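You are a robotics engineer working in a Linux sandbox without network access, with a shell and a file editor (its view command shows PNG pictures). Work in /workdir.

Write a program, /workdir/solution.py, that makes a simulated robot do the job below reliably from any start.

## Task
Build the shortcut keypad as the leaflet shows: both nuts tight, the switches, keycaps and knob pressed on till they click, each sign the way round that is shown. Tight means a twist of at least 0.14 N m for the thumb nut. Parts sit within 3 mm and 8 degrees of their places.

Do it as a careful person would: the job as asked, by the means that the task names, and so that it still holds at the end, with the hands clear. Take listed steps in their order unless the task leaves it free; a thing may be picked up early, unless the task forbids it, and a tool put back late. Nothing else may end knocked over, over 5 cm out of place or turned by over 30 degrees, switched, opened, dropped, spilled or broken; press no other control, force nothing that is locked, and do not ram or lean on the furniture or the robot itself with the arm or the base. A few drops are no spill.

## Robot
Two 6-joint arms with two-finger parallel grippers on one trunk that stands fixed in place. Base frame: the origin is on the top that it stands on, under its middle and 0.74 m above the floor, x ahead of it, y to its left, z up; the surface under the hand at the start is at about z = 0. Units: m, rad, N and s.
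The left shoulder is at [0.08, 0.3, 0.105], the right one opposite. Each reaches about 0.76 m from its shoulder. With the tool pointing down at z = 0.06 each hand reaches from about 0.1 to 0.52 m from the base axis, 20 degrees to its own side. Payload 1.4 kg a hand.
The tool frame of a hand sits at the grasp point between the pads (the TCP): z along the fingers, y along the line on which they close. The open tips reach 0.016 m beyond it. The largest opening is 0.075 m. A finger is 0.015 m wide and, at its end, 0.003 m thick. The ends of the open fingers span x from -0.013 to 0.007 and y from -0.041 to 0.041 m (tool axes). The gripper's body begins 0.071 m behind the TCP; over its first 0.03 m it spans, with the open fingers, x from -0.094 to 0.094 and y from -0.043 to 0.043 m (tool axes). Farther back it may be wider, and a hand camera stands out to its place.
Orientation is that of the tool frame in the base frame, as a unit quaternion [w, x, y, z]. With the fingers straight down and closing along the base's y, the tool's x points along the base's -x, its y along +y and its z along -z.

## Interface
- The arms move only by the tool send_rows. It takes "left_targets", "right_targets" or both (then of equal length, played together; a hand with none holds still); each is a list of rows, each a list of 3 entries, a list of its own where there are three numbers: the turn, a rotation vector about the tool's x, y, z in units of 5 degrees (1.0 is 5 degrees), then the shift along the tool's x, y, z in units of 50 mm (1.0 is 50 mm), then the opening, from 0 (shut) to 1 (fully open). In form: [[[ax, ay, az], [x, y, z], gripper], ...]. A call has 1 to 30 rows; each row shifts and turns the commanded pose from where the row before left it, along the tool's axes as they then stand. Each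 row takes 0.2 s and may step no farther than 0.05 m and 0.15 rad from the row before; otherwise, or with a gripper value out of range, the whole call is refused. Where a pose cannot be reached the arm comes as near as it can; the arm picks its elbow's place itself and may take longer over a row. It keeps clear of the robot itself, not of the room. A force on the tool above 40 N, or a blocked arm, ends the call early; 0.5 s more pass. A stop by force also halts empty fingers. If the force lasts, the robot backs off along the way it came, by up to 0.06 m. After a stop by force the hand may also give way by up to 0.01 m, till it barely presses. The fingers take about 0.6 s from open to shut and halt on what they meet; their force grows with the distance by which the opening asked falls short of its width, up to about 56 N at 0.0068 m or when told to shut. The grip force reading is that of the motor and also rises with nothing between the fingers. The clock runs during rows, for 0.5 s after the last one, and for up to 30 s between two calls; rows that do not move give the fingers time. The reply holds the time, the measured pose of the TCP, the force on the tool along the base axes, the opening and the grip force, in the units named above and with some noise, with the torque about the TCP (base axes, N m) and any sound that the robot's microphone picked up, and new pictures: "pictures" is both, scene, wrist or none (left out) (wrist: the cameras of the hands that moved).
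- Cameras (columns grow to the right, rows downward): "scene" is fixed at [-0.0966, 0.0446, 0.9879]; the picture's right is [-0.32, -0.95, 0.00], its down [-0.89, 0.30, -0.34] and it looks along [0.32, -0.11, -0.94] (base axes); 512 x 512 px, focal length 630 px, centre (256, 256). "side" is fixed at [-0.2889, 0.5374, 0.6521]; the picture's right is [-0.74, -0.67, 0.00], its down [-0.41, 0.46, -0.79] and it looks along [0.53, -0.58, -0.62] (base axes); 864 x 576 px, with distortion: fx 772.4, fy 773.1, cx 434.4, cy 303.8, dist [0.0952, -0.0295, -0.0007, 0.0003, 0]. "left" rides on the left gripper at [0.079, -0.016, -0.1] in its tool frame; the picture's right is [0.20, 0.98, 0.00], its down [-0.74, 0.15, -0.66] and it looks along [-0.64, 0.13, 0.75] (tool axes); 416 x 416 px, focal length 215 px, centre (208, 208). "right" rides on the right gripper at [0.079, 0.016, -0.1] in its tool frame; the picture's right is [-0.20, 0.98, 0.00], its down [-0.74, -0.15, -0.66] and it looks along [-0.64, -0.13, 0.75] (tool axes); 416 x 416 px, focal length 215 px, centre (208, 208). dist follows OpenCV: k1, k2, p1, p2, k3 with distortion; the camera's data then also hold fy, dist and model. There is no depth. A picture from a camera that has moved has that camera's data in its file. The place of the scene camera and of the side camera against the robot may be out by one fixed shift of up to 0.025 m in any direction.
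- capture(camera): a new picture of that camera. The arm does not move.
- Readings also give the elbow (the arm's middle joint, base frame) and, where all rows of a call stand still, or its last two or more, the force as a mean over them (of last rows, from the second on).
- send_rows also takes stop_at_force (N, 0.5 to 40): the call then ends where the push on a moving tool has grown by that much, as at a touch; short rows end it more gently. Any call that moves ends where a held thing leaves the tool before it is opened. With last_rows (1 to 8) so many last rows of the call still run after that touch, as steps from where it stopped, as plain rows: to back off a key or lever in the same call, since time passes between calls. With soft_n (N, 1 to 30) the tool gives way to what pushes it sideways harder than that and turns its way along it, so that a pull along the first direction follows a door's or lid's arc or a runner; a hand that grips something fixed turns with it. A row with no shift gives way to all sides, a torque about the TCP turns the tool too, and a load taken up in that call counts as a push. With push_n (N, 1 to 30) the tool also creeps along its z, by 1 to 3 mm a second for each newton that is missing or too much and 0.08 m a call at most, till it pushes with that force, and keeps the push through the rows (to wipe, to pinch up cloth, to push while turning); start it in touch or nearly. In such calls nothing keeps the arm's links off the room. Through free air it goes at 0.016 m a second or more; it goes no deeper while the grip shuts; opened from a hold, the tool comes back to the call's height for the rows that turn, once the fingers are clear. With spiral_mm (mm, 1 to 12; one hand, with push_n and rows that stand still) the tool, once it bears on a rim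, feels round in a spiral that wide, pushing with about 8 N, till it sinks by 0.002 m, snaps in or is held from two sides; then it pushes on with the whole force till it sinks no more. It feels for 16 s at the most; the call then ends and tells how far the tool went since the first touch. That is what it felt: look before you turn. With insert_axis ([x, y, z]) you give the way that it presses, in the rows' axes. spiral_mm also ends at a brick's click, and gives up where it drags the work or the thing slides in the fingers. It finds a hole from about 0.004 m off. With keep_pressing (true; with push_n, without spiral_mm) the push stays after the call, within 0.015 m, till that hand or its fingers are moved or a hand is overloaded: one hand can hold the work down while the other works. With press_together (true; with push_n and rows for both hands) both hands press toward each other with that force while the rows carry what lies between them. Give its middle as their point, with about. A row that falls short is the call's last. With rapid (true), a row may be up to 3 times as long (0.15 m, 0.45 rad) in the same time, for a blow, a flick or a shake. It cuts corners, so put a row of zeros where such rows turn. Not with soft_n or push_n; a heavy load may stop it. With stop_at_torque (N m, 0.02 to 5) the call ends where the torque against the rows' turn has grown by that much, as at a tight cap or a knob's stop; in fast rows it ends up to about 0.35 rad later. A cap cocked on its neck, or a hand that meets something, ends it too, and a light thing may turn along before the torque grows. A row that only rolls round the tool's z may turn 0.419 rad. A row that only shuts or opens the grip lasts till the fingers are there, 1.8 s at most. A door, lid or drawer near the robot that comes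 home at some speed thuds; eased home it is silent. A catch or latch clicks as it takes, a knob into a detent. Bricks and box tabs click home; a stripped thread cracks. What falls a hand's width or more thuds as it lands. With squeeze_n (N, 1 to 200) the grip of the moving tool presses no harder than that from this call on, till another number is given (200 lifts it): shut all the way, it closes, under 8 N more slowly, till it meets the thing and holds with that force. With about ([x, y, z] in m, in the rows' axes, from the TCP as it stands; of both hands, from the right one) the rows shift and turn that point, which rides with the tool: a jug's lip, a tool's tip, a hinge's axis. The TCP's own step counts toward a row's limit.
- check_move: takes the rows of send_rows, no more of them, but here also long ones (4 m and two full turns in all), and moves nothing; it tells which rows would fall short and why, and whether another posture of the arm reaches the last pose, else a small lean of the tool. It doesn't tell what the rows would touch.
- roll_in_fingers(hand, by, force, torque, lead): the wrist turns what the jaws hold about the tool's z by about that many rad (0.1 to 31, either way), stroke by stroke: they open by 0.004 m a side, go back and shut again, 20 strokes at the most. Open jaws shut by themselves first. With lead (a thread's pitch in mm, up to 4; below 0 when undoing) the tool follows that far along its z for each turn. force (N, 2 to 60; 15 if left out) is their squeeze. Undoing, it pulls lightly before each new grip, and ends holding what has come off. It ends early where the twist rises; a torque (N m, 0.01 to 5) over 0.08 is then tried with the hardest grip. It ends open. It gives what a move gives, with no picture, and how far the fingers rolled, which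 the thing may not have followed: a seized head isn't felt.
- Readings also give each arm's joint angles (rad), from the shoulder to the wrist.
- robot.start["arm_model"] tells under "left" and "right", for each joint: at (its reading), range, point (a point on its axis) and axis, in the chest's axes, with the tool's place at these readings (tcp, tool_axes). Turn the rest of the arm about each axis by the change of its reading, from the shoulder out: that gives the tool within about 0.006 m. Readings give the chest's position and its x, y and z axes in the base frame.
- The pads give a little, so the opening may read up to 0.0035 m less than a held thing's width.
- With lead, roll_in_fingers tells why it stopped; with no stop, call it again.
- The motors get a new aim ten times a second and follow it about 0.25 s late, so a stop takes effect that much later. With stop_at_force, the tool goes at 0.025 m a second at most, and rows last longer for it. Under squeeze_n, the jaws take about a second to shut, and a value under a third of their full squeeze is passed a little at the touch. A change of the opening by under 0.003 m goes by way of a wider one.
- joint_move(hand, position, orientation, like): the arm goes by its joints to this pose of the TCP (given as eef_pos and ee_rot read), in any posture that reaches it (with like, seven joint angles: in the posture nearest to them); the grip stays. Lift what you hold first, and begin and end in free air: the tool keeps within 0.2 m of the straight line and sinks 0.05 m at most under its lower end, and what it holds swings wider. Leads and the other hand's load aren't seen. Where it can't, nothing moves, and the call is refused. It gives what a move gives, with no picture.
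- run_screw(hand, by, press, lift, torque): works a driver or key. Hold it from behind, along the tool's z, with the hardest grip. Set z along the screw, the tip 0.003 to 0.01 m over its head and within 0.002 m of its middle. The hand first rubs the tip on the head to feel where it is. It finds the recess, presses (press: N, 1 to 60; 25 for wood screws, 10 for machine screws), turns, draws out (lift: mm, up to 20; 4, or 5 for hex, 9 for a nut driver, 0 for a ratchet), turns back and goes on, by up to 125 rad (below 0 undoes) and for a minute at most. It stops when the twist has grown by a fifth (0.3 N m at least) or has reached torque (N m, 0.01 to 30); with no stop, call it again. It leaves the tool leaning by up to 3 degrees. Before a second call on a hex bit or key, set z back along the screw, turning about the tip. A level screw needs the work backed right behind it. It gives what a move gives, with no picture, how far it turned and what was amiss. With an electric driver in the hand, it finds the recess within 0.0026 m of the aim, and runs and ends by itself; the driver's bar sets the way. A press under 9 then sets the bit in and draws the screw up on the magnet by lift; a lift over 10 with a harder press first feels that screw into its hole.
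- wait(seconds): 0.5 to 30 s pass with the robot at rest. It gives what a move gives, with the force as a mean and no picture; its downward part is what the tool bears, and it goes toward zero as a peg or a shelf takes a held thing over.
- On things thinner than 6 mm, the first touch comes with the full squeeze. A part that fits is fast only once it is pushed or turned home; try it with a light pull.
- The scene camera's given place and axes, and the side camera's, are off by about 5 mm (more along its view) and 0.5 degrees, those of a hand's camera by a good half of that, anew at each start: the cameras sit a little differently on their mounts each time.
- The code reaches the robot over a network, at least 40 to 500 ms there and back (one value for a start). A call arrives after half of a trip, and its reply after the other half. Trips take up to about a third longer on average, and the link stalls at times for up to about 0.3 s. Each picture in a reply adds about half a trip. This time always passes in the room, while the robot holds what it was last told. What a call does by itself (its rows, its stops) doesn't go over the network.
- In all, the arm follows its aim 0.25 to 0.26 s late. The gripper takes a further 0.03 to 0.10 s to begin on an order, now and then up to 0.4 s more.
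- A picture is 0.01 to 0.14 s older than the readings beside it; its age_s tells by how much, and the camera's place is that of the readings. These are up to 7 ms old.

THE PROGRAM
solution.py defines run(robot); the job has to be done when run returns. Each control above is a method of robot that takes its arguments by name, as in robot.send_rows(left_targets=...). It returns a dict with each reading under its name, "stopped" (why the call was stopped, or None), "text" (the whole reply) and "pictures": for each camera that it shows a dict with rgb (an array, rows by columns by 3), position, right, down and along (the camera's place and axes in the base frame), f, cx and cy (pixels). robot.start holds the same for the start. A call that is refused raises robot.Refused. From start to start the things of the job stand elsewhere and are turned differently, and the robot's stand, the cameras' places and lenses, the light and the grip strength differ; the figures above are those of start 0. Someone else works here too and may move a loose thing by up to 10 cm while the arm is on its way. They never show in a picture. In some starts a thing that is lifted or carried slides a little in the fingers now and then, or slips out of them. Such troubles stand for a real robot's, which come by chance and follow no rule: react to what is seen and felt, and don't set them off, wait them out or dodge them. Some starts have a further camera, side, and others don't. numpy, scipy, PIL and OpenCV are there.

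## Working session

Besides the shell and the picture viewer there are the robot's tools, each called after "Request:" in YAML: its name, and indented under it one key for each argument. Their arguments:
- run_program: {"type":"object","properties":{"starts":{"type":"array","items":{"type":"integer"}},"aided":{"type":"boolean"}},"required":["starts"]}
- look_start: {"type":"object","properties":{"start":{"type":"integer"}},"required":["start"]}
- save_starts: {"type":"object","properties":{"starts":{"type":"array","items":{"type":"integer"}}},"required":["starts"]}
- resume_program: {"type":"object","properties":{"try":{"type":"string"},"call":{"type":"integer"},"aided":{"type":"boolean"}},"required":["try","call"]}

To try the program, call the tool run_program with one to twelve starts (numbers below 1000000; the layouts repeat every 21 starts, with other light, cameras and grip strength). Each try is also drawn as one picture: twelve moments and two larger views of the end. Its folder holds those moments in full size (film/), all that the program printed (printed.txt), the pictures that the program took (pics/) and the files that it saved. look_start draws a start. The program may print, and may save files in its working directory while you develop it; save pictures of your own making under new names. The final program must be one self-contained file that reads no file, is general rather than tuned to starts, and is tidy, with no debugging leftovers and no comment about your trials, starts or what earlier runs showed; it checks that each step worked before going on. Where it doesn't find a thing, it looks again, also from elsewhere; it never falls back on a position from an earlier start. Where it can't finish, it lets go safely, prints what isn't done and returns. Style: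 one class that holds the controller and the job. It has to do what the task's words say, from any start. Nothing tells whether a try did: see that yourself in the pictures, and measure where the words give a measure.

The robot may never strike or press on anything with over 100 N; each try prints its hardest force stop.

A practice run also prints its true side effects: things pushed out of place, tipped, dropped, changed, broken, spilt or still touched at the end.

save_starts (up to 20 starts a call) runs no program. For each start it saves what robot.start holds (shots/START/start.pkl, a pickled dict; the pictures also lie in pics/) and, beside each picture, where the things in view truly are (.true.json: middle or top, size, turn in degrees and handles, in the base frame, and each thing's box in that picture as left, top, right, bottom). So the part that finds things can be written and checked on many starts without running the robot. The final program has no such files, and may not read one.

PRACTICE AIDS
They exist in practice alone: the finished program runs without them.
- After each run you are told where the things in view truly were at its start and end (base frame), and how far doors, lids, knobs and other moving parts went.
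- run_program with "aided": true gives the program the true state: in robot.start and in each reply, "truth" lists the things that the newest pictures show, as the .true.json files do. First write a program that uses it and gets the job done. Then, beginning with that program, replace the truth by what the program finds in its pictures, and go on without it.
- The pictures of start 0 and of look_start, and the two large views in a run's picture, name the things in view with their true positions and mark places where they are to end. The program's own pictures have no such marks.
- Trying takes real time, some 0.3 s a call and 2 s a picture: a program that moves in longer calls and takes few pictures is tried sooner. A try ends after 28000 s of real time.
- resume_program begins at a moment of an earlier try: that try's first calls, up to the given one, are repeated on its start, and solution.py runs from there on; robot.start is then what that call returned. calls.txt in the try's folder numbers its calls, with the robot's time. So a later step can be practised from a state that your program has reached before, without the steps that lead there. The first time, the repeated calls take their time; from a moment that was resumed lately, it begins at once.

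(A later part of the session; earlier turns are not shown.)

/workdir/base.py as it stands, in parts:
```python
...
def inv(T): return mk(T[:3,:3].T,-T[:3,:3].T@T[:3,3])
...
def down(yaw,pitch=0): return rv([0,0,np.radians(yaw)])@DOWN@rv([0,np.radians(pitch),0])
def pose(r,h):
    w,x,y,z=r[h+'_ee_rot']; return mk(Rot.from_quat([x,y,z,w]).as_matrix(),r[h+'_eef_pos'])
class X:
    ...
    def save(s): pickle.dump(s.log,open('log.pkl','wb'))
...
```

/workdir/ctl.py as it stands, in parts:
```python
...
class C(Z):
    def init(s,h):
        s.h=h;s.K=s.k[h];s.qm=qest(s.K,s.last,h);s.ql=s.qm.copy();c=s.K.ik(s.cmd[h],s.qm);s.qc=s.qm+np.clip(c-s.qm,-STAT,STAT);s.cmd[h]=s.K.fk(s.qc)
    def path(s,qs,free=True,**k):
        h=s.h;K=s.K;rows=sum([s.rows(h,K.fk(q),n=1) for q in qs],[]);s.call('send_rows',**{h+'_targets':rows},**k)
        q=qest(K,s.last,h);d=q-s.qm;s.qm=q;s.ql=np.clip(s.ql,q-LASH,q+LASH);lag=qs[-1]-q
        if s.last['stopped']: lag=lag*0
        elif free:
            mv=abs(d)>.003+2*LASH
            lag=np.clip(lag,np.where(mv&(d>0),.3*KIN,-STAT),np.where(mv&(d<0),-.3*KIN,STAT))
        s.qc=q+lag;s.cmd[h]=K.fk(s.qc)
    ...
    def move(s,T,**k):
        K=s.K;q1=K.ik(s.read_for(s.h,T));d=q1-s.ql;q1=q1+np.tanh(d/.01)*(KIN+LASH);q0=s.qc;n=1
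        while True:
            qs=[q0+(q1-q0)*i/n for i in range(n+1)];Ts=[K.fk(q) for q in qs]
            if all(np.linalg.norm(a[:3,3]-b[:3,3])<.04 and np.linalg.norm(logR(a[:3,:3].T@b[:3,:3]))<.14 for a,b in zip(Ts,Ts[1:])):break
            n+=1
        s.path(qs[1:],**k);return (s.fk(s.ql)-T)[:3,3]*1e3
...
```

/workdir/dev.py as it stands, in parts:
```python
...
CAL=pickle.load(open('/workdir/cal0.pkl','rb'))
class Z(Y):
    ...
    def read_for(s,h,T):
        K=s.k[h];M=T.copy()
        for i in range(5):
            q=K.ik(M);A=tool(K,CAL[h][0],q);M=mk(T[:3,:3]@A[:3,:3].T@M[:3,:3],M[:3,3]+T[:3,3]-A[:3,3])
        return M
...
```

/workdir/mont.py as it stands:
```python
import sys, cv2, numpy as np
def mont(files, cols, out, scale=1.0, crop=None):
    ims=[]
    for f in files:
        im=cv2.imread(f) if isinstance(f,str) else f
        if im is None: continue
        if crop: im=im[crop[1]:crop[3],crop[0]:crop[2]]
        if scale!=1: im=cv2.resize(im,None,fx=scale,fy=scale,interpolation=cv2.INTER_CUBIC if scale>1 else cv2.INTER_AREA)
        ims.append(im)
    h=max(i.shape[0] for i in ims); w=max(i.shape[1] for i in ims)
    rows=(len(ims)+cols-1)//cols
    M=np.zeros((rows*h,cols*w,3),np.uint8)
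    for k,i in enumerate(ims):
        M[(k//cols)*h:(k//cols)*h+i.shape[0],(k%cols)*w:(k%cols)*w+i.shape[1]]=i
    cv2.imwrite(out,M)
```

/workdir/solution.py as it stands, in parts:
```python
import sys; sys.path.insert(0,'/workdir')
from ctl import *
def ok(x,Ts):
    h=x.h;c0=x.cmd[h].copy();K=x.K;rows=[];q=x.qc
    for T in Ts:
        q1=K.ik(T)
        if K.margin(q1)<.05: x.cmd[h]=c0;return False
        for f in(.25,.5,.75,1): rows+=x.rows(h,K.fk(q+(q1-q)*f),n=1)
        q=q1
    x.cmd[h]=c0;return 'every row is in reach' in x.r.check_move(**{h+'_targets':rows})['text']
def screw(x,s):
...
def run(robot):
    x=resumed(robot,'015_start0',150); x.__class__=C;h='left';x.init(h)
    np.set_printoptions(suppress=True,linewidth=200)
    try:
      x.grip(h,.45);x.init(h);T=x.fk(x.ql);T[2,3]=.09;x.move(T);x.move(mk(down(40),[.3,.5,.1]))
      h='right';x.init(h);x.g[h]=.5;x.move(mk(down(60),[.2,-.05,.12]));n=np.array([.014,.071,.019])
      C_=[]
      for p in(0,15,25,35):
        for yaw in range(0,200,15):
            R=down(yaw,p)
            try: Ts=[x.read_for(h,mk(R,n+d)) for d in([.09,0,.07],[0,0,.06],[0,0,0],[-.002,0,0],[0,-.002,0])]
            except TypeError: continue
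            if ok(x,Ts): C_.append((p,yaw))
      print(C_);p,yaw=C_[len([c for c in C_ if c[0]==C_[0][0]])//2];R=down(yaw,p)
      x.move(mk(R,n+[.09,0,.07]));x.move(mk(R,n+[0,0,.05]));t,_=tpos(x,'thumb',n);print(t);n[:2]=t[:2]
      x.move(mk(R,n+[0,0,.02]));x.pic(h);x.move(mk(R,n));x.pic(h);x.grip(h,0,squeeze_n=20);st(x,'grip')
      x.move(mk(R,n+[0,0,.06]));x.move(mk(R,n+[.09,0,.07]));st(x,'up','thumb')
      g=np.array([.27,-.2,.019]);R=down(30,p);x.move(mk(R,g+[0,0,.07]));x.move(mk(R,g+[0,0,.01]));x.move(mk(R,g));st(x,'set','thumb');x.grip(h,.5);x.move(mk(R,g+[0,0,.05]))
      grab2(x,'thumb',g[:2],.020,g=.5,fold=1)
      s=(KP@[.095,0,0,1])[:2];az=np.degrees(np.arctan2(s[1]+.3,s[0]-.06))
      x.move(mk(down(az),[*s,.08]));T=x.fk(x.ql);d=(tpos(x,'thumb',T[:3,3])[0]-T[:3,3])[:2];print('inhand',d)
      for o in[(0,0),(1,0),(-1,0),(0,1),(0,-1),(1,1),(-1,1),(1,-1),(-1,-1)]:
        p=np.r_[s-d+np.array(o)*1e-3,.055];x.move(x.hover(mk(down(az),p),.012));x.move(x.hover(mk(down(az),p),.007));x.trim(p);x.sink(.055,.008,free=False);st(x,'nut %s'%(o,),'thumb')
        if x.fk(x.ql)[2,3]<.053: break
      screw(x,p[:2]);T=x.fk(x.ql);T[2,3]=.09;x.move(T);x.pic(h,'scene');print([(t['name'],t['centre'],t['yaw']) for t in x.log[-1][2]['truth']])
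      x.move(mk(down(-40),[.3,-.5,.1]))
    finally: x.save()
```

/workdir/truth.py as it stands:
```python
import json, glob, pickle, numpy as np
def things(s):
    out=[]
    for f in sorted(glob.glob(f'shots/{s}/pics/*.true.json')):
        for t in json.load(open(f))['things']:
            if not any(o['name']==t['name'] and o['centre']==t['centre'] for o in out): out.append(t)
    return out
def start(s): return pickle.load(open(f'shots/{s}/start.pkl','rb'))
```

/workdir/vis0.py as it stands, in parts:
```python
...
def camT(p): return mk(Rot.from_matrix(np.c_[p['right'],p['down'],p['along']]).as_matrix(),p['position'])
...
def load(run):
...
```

```bash
cd /workdir; cat t10.py; python3 - <<'EOF'
import pickle,numpy as np,re
D=pickle.load(open('runs/031_start4/chk.pkl','rb'))
print(D[100][-1])
for a0 in(80,55,-55,-80):
  print('az',a0)
  for p0 in(-30,-15,0,15,30):
    s=''
    for h,c,a,rel,p,rs,R,t in D:
        if a==a0 and p==p0:
            if t is None: s+='   --';continue
            m=re.search(r'row (\d+)',t) if 'every row' not in t else None
            s+=' %4d'%(rs[-1]*1e3 if m is None else (rs[int(m.group(1))-5]*1e3 if int(m.group(1))>4 else 999))
    print('%4d'%p0,s)
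H=pickle.load(open('hard.pkl','rb'));print(H[:45])
EOF
```

```text
import pickle,numpy as np,re,glob,sys,collections
for s in sys.argv[2:]:
    O=pickle.load(open(glob.glob('runs/%s_start%s'%(sys.argv[1],s))[0]+'/chk.pkl','rb'));D=collections.defaultdict(dict)
    for h,c,a,rel,p,rs,R,t in O:
        if t is None: v='  -'
        elif 'short' not in t: v=' ok'
        else:
            n=int(re.search(r'row (\d+)',t).group(1));v='  x' if n<=4 else '%3d'%(rs[n-5]*1e3+.5)
        D[a,p][rel]=v
    print(s,h,c[:2])
    for (a,p),d in D.items(): print('%4d %3d|'%(a,p),*d.values())
left hand would fall short: row 18, 19, 20, 21, 22, 23 (row 18: the arm would meet the robot's body; short by 0.006 m and 0.0 rad; no clear posture reaches the last pose from here)
az 80
 -30    --   --   --  999  999  999  999  999  999  999  999  999  999  999  999
 -15    --  999  999  999  999  999  999  999  999  999  999  999  999  999  999
   0   999  999  999  999  999  999  999  999  999  999  999  999  999  999  999
  15   999  999  999  999  999  999  999  999  999  164  139  999  999  999  999
  30   999  999  999  999  999  999  999  999  999  999  139  109  999  999  999
az 55
 -30    --   --   --   85   79   73  164  999  999  999  999  999  109  121  127
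 -15    --   --  103  115  109  103  170  999  999  999   85   85   85   85   79
   0    --  121  127  133  133  127  133  127  103   97   85   85   85   79   79
  15   999  999  158  999  999  152  164  158  127   97   85   85   79   73   73
  30   999  109  999  999  999  999  999  170  133  103   85   85   79   73   67
az -55
 -30    --   85   85   79   85   91   91   91  164  999  158   85   91   91   91
 -15    --   91   85   85   85   85   85   79  139  158  133   73   79   85   85
   0   121  103   91  999  999  999   79  999  999  999  103   67   73   79   85
  15   146  115  999  999   --   --   --   --   --   --   --   --   --   73   79
  30   158  146  999   --   --   --   --   --   --   --   --   --   --   --   73
az -80
 -30    --  999  999  999  999  999  999  999  999  999  999  999  999  999  999
 -15   999  999  999  999  999  999  999  999  999  999  999  999  999  999  999
   0   999  999  999  999  999  999  999   --   --   --  999  999  999  999  999
  15   999  999  999   --   --   --   --   --   --   --   --   --   --  999  999
  30   999  999  999   --   --   --   --   --   --   --   --   --   --   --  999
[(0, 'thumb nut', 0.014, 0.071, 162.0), (0, 'red key switch', 0.007, 0.189, -52.0), (0, 'yellow key switch', 0.068, 0.091, -13.0), (0, 'brown key switch', 0.084, 0.023, -74.0), (0, 'teal keycap', 0.093, -0.043, 22.0), (0, 'orange keycap', 0.052, -0.096, -179.0), (0, 'pink keycap', 0.155, -0.318, 169.0), (1, 'thumb nut', 0.153, 0.262, 134.0), (1, 'teal keycap', 0.031, -0.102, 130.0), (3, 'yellow key switch', -0.004, 0.209, -40.0), (3, 'pink keycap', 0.04, -0.077, 85.0), (3, 'knurled knob', 0.15, -0.26, 16.0), (4, 'teal keycap', 0.123, -0.385, 31.0), (4, 'orange keycap', 0.171, -0.305, -69.0), (4, 'pink keycap', 0.144, -0.261, -88.0), (5, 'brown key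 switch', 0.143, 0.243, 34.0), (5, 'pink keycap', 0.11, 0.376, 3.0), (6, 'thumb nut', 0.134, 0.327, 157.0), (6, 'yellow key switch', 0.171, 0.258, -158.0), (6, 'orange keycap', 0.155, -0.298, -67.0), (6, 'pink keycap', 0.059, -0.102, -94.0), (7, 'thumb nut', 0.11, 0.218, -30.0), (7, 'thumb nut', 0.165, 0.267, -56.0), (7, 'knurled knob', 0.119, -0.013, 148.0), (8, 'thumb nut', 0.171, 0.258, -149.0), (8, 'yellow key switch', 0.044, 0.104, 140.0), (9, 'pink keycap', 0.166, -0.32, 54.0), (10, 'thumb nut', 0.116, 0.243, 99.0), (10, 'green key switch', 0.151, 0.341, 16.0), (11, 'thumb nut', 0.045, 0.073, 32.0), (11, 'purple keycap', 0.139, -0.246, -72.0), (13, 'brown key switch', 0.12, 0.203, 39.0), (13, 'cream keycap', 0.112, -0.215, -58.0), (14, 'purple keycap', 0.066, -0.023, -87.0), (15, 'green key switch', 0.157, 0.273, -86.0), (15, 'pink keycap', 0.118, -0.254, 71.0), (17, 'blue key switch', 0.073, 0.081, -24.0), (18, 'thumb nut', 0.151, 0.255, 61.0), (19, 'thumb nut', 0.1, 0.03, 75.0), (19, 'orange keycap', 0.14, -0.306, -122.0), (20, 'cream keycap', 0.132, -0.205, -148.0)]
```

```bash
cd /workdir; python3 - <<'EOF'
s=open('solution.py').read()
a=s.index("      C_=[]");b=s.index("      x.move(mk(R,n+[.09,0,.07]));x.move(mk(R,n+[0,0,.05]))")
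s=s[:a]+"""      C_=[];n0=np.array([.1,.06,.08])
      for p in(10,20,30):
       for dr in(-40,0,40,80):
        s_=''
        for yaw in range(0,200,15):
            a=np.radians(79-dr);R=rv(np.radians(p)*np.array([-np.sin(a),np.cos(a),0]))@down(yaw)
            try: Ts=[x.read_for(h,mk(down(yaw),n0))]+[x.read_for(h,mk(R,n+d)) for d in([.05,0,.03],[0,0,.03],[0,0,0],[-.002,0,0],[0,-.002,0])]
            except TypeError: s_+=' -';continue
            o=ok(x,Ts);s_+=' '+str(o)
            if o=='ok': C_.append((p,dr,yaw,R))
        print(p,dr,s_)
      p,dr,yaw,R=C_[len([c for c in C_ if c[0]==C_[0][0]])//2];print(p,dr,yaw);x.move(mk(down(yaw),n0))
"""+s[b:]
s=s.replace("x.cmd[h]=c0;return False","x.cmd[h]=c0;return 'm'").replace("for f in(.25,.5,.75,1)","for f in(.34,.67,1)")
s=s.replace("x.cmd[h]=c0;return 'every row is in reach' in x.r.check_move(**{h+'_targets':rows})['text']","x.cmd[h]=c0;t=x.r.check_move(**{h+'_targets':rows})['text'];return 'ok' if 'every row is in reach' in t else re.search(r'row (\\d+)',t).group(1)")
s=s.replace("import sys;","import sys,re;").replace("n+[.09,0,.07]","n+[.05,0,.03]").replace("n+[0,0,.05]","n+[0,0,.03]").replace("n+[0,0,.06]","n+[0,0,.03]").replace("n+[0,0,.02]","n+[0,0,.015]")
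s=s.replace("R=down(30,p);","x.move(mk(down(yaw),n0));R=rv([0,0,np.radians(-40)])@R;")
open('solution.py','w').write(s)
EOF
```

```text
(no output)
```

Request:
resume_program:
  try: "runs/015_start0"
  call: 150
  aided: true

```text
start 0: the program ran to its end; ended at 460 s after 177 calls; force stops 0; side effects: none; picture: runs/034_start0/film.png
truly, at the start (base frame, m): keypad base middle [0.202, -0.019, 0.019], turned -92.0 degrees; circuit board middle [0.297, -0.05, 0.019], turned -90.0 degrees; switch plate middle [0.371, -0.051, 0.012], turned -85.0 degrees; thumb nut middle [0.233, 0.14, 0.007], turned -83.0 degrees; thumb nut middle [0.014, 0.071, 0.007], turned 162.0 degrees; red key switch middle [0.007, 0.189, 0.008], turned -52.0 degrees; blue key switch middle [0.358, 0.239, 0.008], turned 14.0 degrees; yellow key switch middle [0.068, 0.091, 0.008], turned -13.0 degrees; green key switch middle [0.037, 0.137, 0.008], turned -5.0 degrees; brown key switch middle [0.084, 0.023, 0.008], turned -74.0 degrees; teal keycap middle [0.093, -0.043, 0.006], turned 22.0 degrees; orange keycap middle [0.052, -0.096, 0.006], turned -179.0 degrees; purple keycap middle [0.203, -0.235, 0.006], turned 2.0 degrees; pink keycap middle [0.155, -0.318, 0.006], turned 169.0 degrees; cream keycap middle [0.202, -0.295, 0.006], turned 50.0 degrees; knurled knob middle [0.401, -0.263, 0.009], turned 60.0 degrees
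truly, at the end (base frame, m): keypad base middle [0.188, -0.209, 0.019], turned -100.0 degrees; circuit board middle [0.195, -0.21, 0.027], turned -100.0 degrees; switch plate middle [0.195, -0.211, 0.023], turned -99.0 degrees; thumb nut middle [0.211, -0.117, 0.032], turned -105.0 degrees; thumb nut middle [0.006, 0.083, 0.007], turned -109.0 degrees; red key switch middle [0.007, 0.189, 0.008], turned -52.0 degrees; blue key switch middle [0.358, 0.239, 0.008], turned 14.0 degrees; yellow key switch middle [0.068, 0.091, 0.008], turned -13.0 degrees; green key switch middle [0.037, 0.137, 0.008], turned -5.0 degrees; brown key switch middle [0.084, 0.023, 0.008], turned -74.0 degrees; teal keycap middle [0.093, -0.043, 0.006], turned 22.0 degrees; orange keycap middle [0.052, -0.096, 0.006], turned -179.0 degrees; purple keycap middle [0.184, -0.333, 0.006], turned -10.0 degrees; pink keycap middle [0.153, -0.327, 0.006], turned 170.0 degrees; cream keycap middle [0.205, -0.339, 0.006], turned 48.0 degrees; knurled knob middle [0.401, -0.263, 0.009], turned 60.0 degrees
10 -40  9 9 ok 7 7 m m m m 9 9 9 10 6
10 0  9 9 10 m m m m m m m 9 9 9 6
10 40  9 9 9 8 9 10 ok 9 9 9 9 9 9 7
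10 80  9 9 9 8 9 10 ok 9 9 9 9 9 7 7
20 -40  m m m m m m m m m m m m m m
20 0  m m m m m m m m m m m m m m
20 40  m m m m m m m m m m m m m m
20 80  8 9 9 9 11 ok ok 9 9 9 9 9 9 7
30 -40  m m m m - - - - - - m m m m
30 0  m m - - - - - - - - - m m m
30 40  m m m m m m m m m m m m m m
30 80  8 9 9 9 ok ok ok 9 9 9 9 9 9 m
10 40 90
[0.014 0.071 0.007]
grip n163 [16.3 65.2 25.2] lag [-1. -1. -7.] F[-0.8, 0.0, 0.0] g0.0 
up n165 [63.9 70.3 47.6] lag [2. 1. 0.] F[-0.6, 1.3, -0.5] g0.0  [([0.212, 0.076, 0.032], -110.0)]
set n170 [ 270.9 -201.    21.9] lag [-2.  1. -5.] F[0.4, -0.3, 0.1] g0.0  [([0.212, 0.076, 0.032], -110.0)]
grip 182 [-96.8  -0.8  39.8] [  2.    0.2 118.1] [0.5, -1.5, 9.3] 0.0 0.02 None []
inhand [0.00116186 0.00120196]
nut (0, 0) n198 [ 203.3 -116.3   48.9] lag [-4. -2. -3.] F[1.6, 4.5, -6.0] g19.9  [([0.205, -0.114, 0.037], -84.0)]
stop 17 n236 [ 190.4 -134.1   55.3] lag [-0. -0.  0.] F[0.2, 1.3, 1.3] g0.0  [([0.211, -0.117, 0.032], -105.0)]
 t 0.02 1.276
 t 0.02 1.323
 t 0.03 1.37
 t -0.02 1.419
 t 0.01 1.471
 t 0.01 1.518
 t 0.02 1.567
 t 0.03 1.618
 t 0.02 1.665
 t 0.04 1.719
 t -0.01 1.773
 t 0.02 1.82
[('keypad base', [0.188, -0.209, 0.019], -100.0), ('circuit board', [0.195, -0.21, 0.027], -100.0), ('switch plate', [0.195, -0.211, 0.023], -99.0), ('thumb nut', [0.211, -0.117, 0.032], -105.0), ('thumb nut', [0.006, 0.083, 0.007], -109.0), ('red key switch', [0.007, 0.189, 0.008], -52.0), ('blue key switch', [0.358, 0.239, 0.008], 14.0), ('yellow key switch', [0.068, 0.091, 0.008], -13.0), ('green key switch', [0.037, 0.137, 0.008], -5.0), ('brown key switch', [0.084, 0.023, 0.008], -74.0), ('teal keycap', [0.093, -0.043, 0.006], 22.0), ('orange keycap', [0.052, -0.096, 0.006], -179.0), ('purple keycap', [0.184, -0.333, 0.006], -10.0), ('pink keycap', [0.153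, -0.327, 0.006], 170.0), ('cream keycap', [0.205, -0.339, 0.006], 48.0), ('knurled knob', [0.401, -0.263, 0.009], 60.0)]
```

```bash
cd /workdir
python3 - <<'EOF'
from truth import *
from base import *
from vis0 import camT
np.set_printoptions(suppress=True,linewidth=200,precision=4)
for s in range(0,40,3):
    S=start(s)
    o=[]
    for h in('left','right'):
        p=S['pictures'][h];X=inv(pose(S,h))@camT(p);o+=[p['f'],p['cx'],p['rgb'].shape[0],X[:3,3],X[:3,2]]
    print(s,*o)
print(S['arm_model']['left']);print(S['pictures']['left'].keys())
EOF
python3 - <<'EOF'
import sys;sys.path.insert(0,'/workdir')
import os;os.chdir('/workdir')
from mont import *
mont(['shots/%d/pics/000_%s.png'%(s,h) for s in(0,1,2,3,4,5) for h in('left','right')],4,'view/a.png',.9)
EOF
```

```text
0 215.2 208.0 416 [ 0.079  -0.0162 -0.1006] [-0.6428  0.1324  0.7545] 215.2 208.0 416 [ 0.0782  0.0159 -0.1008] [-0.6416 -0.1342  0.7552]
3 215.2 208.0 416 [ 0.0785 -0.0166 -0.1008] [-0.6437  0.1316  0.7539] 215.2 208.0 416 [ 0.0785  0.017  -0.1007] [-0.6433 -0.1333  0.7539]
6 215.2 208.0 416 [ 0.0787 -0.0164 -0.1006] [-0.6431  0.1289  0.7549] 215.2 208.0 416 [ 0.0783  0.017  -0.1007] [-0.643  -0.1371  0.7535]
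9 215.2 208.0 416 [ 0.0789 -0.016  -0.1005] [-0.6424  0.1338  0.7546] 215.2 208.0 416 [ 0.0785  0.016  -0.1005] [-0.644  -0.1339  0.7532]
12 215.2 208.0 416 [ 0.079  -0.0163 -0.1007] [-0.6436  0.1337  0.7536] 215.2 208.0 416 [ 0.0779  0.0163 -0.1007] [-0.6437 -0.1324  0.7537]
15 215.2 208.0 416 [ 0.0784 -0.0164 -0.1005] [-0.6438  0.1307  0.7539] 215.2 208.0 416 [ 0.0795  0.0163 -0.1007] [-0.6441 -0.1337  0.7532]
18 215.2 208.0 416 [ 0.0784 -0.0162 -0.1007] [-0.6436  0.133   0.7537] 215.2 208.0 416 [ 0.0793  0.0158 -0.1009] [-0.6435 -0.1333  0.7537]
21 215.2 208.0 416 [ 0.079  -0.0164 -0.1005] [-0.6433  0.1319  0.7541] 215.2 208.0 416 [ 0.0781  0.0165 -0.1008] [-0.642  -0.1317  0.7553]
24 215.2 208.0 416 [ 0.0787 -0.0165 -0.1006] [-0.6436  0.1327  0.7538] 215.2 208.0 416 [ 0.0786  0.017  -0.1007] [-0.6437 -0.1322  0.7538]
27 215.2 208.0 416 [ 0.079  -0.0168 -0.1009] [-0.6428  0.1309  0.7548] 215.2 208.0 416 [ 0.078   0.0165 -0.1008] [-0.6431 -0.1339  0.754 ]
30 215.2 208.0 416 [ 0.079  -0.016  -0.1006] [-0.6453  0.1323  0.7524] 215.2 208.0 416 [ 0.0788  0.0154 -0.1009] [-0.6446 -0.1336  0.7527]
33 215.2 208.0 416 [ 0.0786 -0.0159 -0.1003] [-0.6434  0.133   0.7539] 215.2 208.0 416 [ 0.0791  0.0162 -0.1006] [-0.6421 -0.133   0.755 ]
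36 215.2 208.0 416 [ 0.0784 -0.0163 -0.1008] [-0.6423  0.1327  0.7549] 215.2 208.0 416 [ 0.0793  0.0166 -0.1007] [-0.643  -0.1324  0.7543]
39 215.2 208.0 416 [ 0.0785 -0.0158 -0.1009] [-0.6433  0.1317  0.7542] 215.2 208.0 416 [ 0.0795  0.0155 -0.1008] [-0.6434 -0.1327  0.7539]
{'at': [0.00995, 0.44, 0.0, 1.33762, 1.37951, 1.56294, 0.00925], 'range': [[-2.58309, 3.01942], [-1.53589, 2.05949], [0.0, 0.0], [0.03491, 3.05433], [-1.53589, 1.53589], [0.03491, 3.10669], [-2.05949, 2.05949]], 'point': [[0.06, 0.3, -0.0409], [0.08, 0.2998, 0.0], [0.08, 0.2998, 0.0], [0.1924, 0.2987, 0.2389], [0.4445, 0.2962, 0.2473], [0.4829, 0.2958, 0.1727], [0.4428, 0.2959, 0.138]], 'axis': [[0.0, 0.0, -1.0], [0.0099, 1.0, 0.0], [0.0, 0.0, 0.0], [0.0099, 1.0, 0.0], [0.0099, 1.0, 0.0], [0.9998, -0.0099, -0.0155], [0.0156, 0.0077, 0.9999]], 'slides': [False, False, False, False, False, False, False], 'tcp': [0.3968, 0.295, 0.0077], 'tool_axes': [[-0.9999, 0.0007, 0.0156], [0.0006, 1.0, -0.0077], [-0.0156, -0.0077, -0.9999]]}
dict_keys(['position', 'right', 'down', 'along', 'f', 'cx', 'cy', 'age_s', 'rgb'])
```

View /workdir/view/a.png

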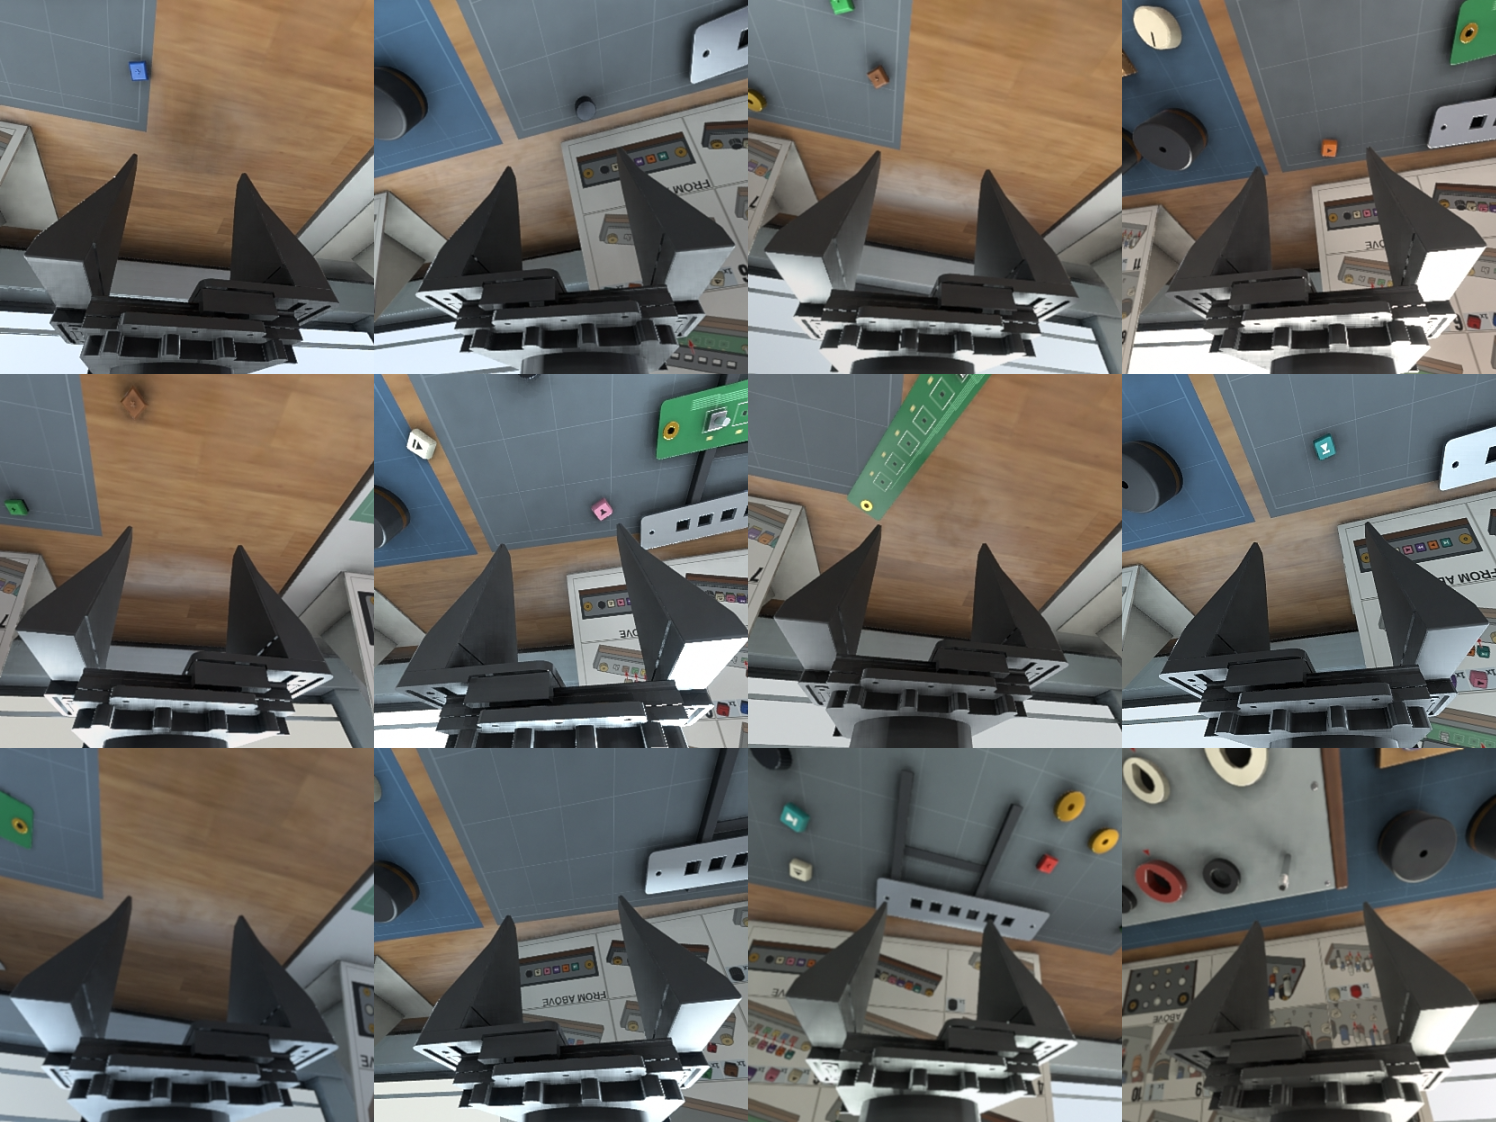

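```bash
cd /workdir; cat > solution.py <<'EOF'
import sys,re; sys.path.insert(0,'/workdir')
from ctl import *
for h in CAL: CAL[h]=(np.zeros(30),CAL[h][1])
VIEWS=[(0,.25,.15,0,15),(40,.24,.15,0,10),(80,.22,.15,0,20),(45,.2,.13,0,45),(0,.2,.13,0,45),(-45,.2,.13,0,45),(-30,.27,.15,0,5),(-58,.25,.15,0,15),
 (-60,.2,.13,-60,25),(-75,.17,.13,-30,30),(-45,.3,.12,-70,0),(-20,.31,.12,-70,0),(-45,.33,.12,60,0),(-20,.31,.12,70,0),(-50,.28,.12,70,25),(10,.3,.12,0,0),(45,.25,.15,0,0)]
def run(robot):
    x=C(robot);bad=[]
    def go(h,az,r,z,rel,p,**k):
        sg=1 if h=='left' else -1;a=np.radians(az)
        x.move(mk(down((az+rel)*sg,p),[.06+r*np.cos(a),sg*(.3+r*np.sin(a)),z]));x.path([x.qc],**k)
        if any('reach' in k for k in x.log[-2][2]) or x.log[-2][2]['stopped']: bad.append((h,az,rel))
    try:
        x.init('right');go('right',*VIEWS[-1])
        for h in('left','right'):
            x.init(h)
            for v in VIEWS: go(h,*v,pictures='wrist')
        print(bad)
    finally: x.save()
EOF
```

```text
(no output)
```

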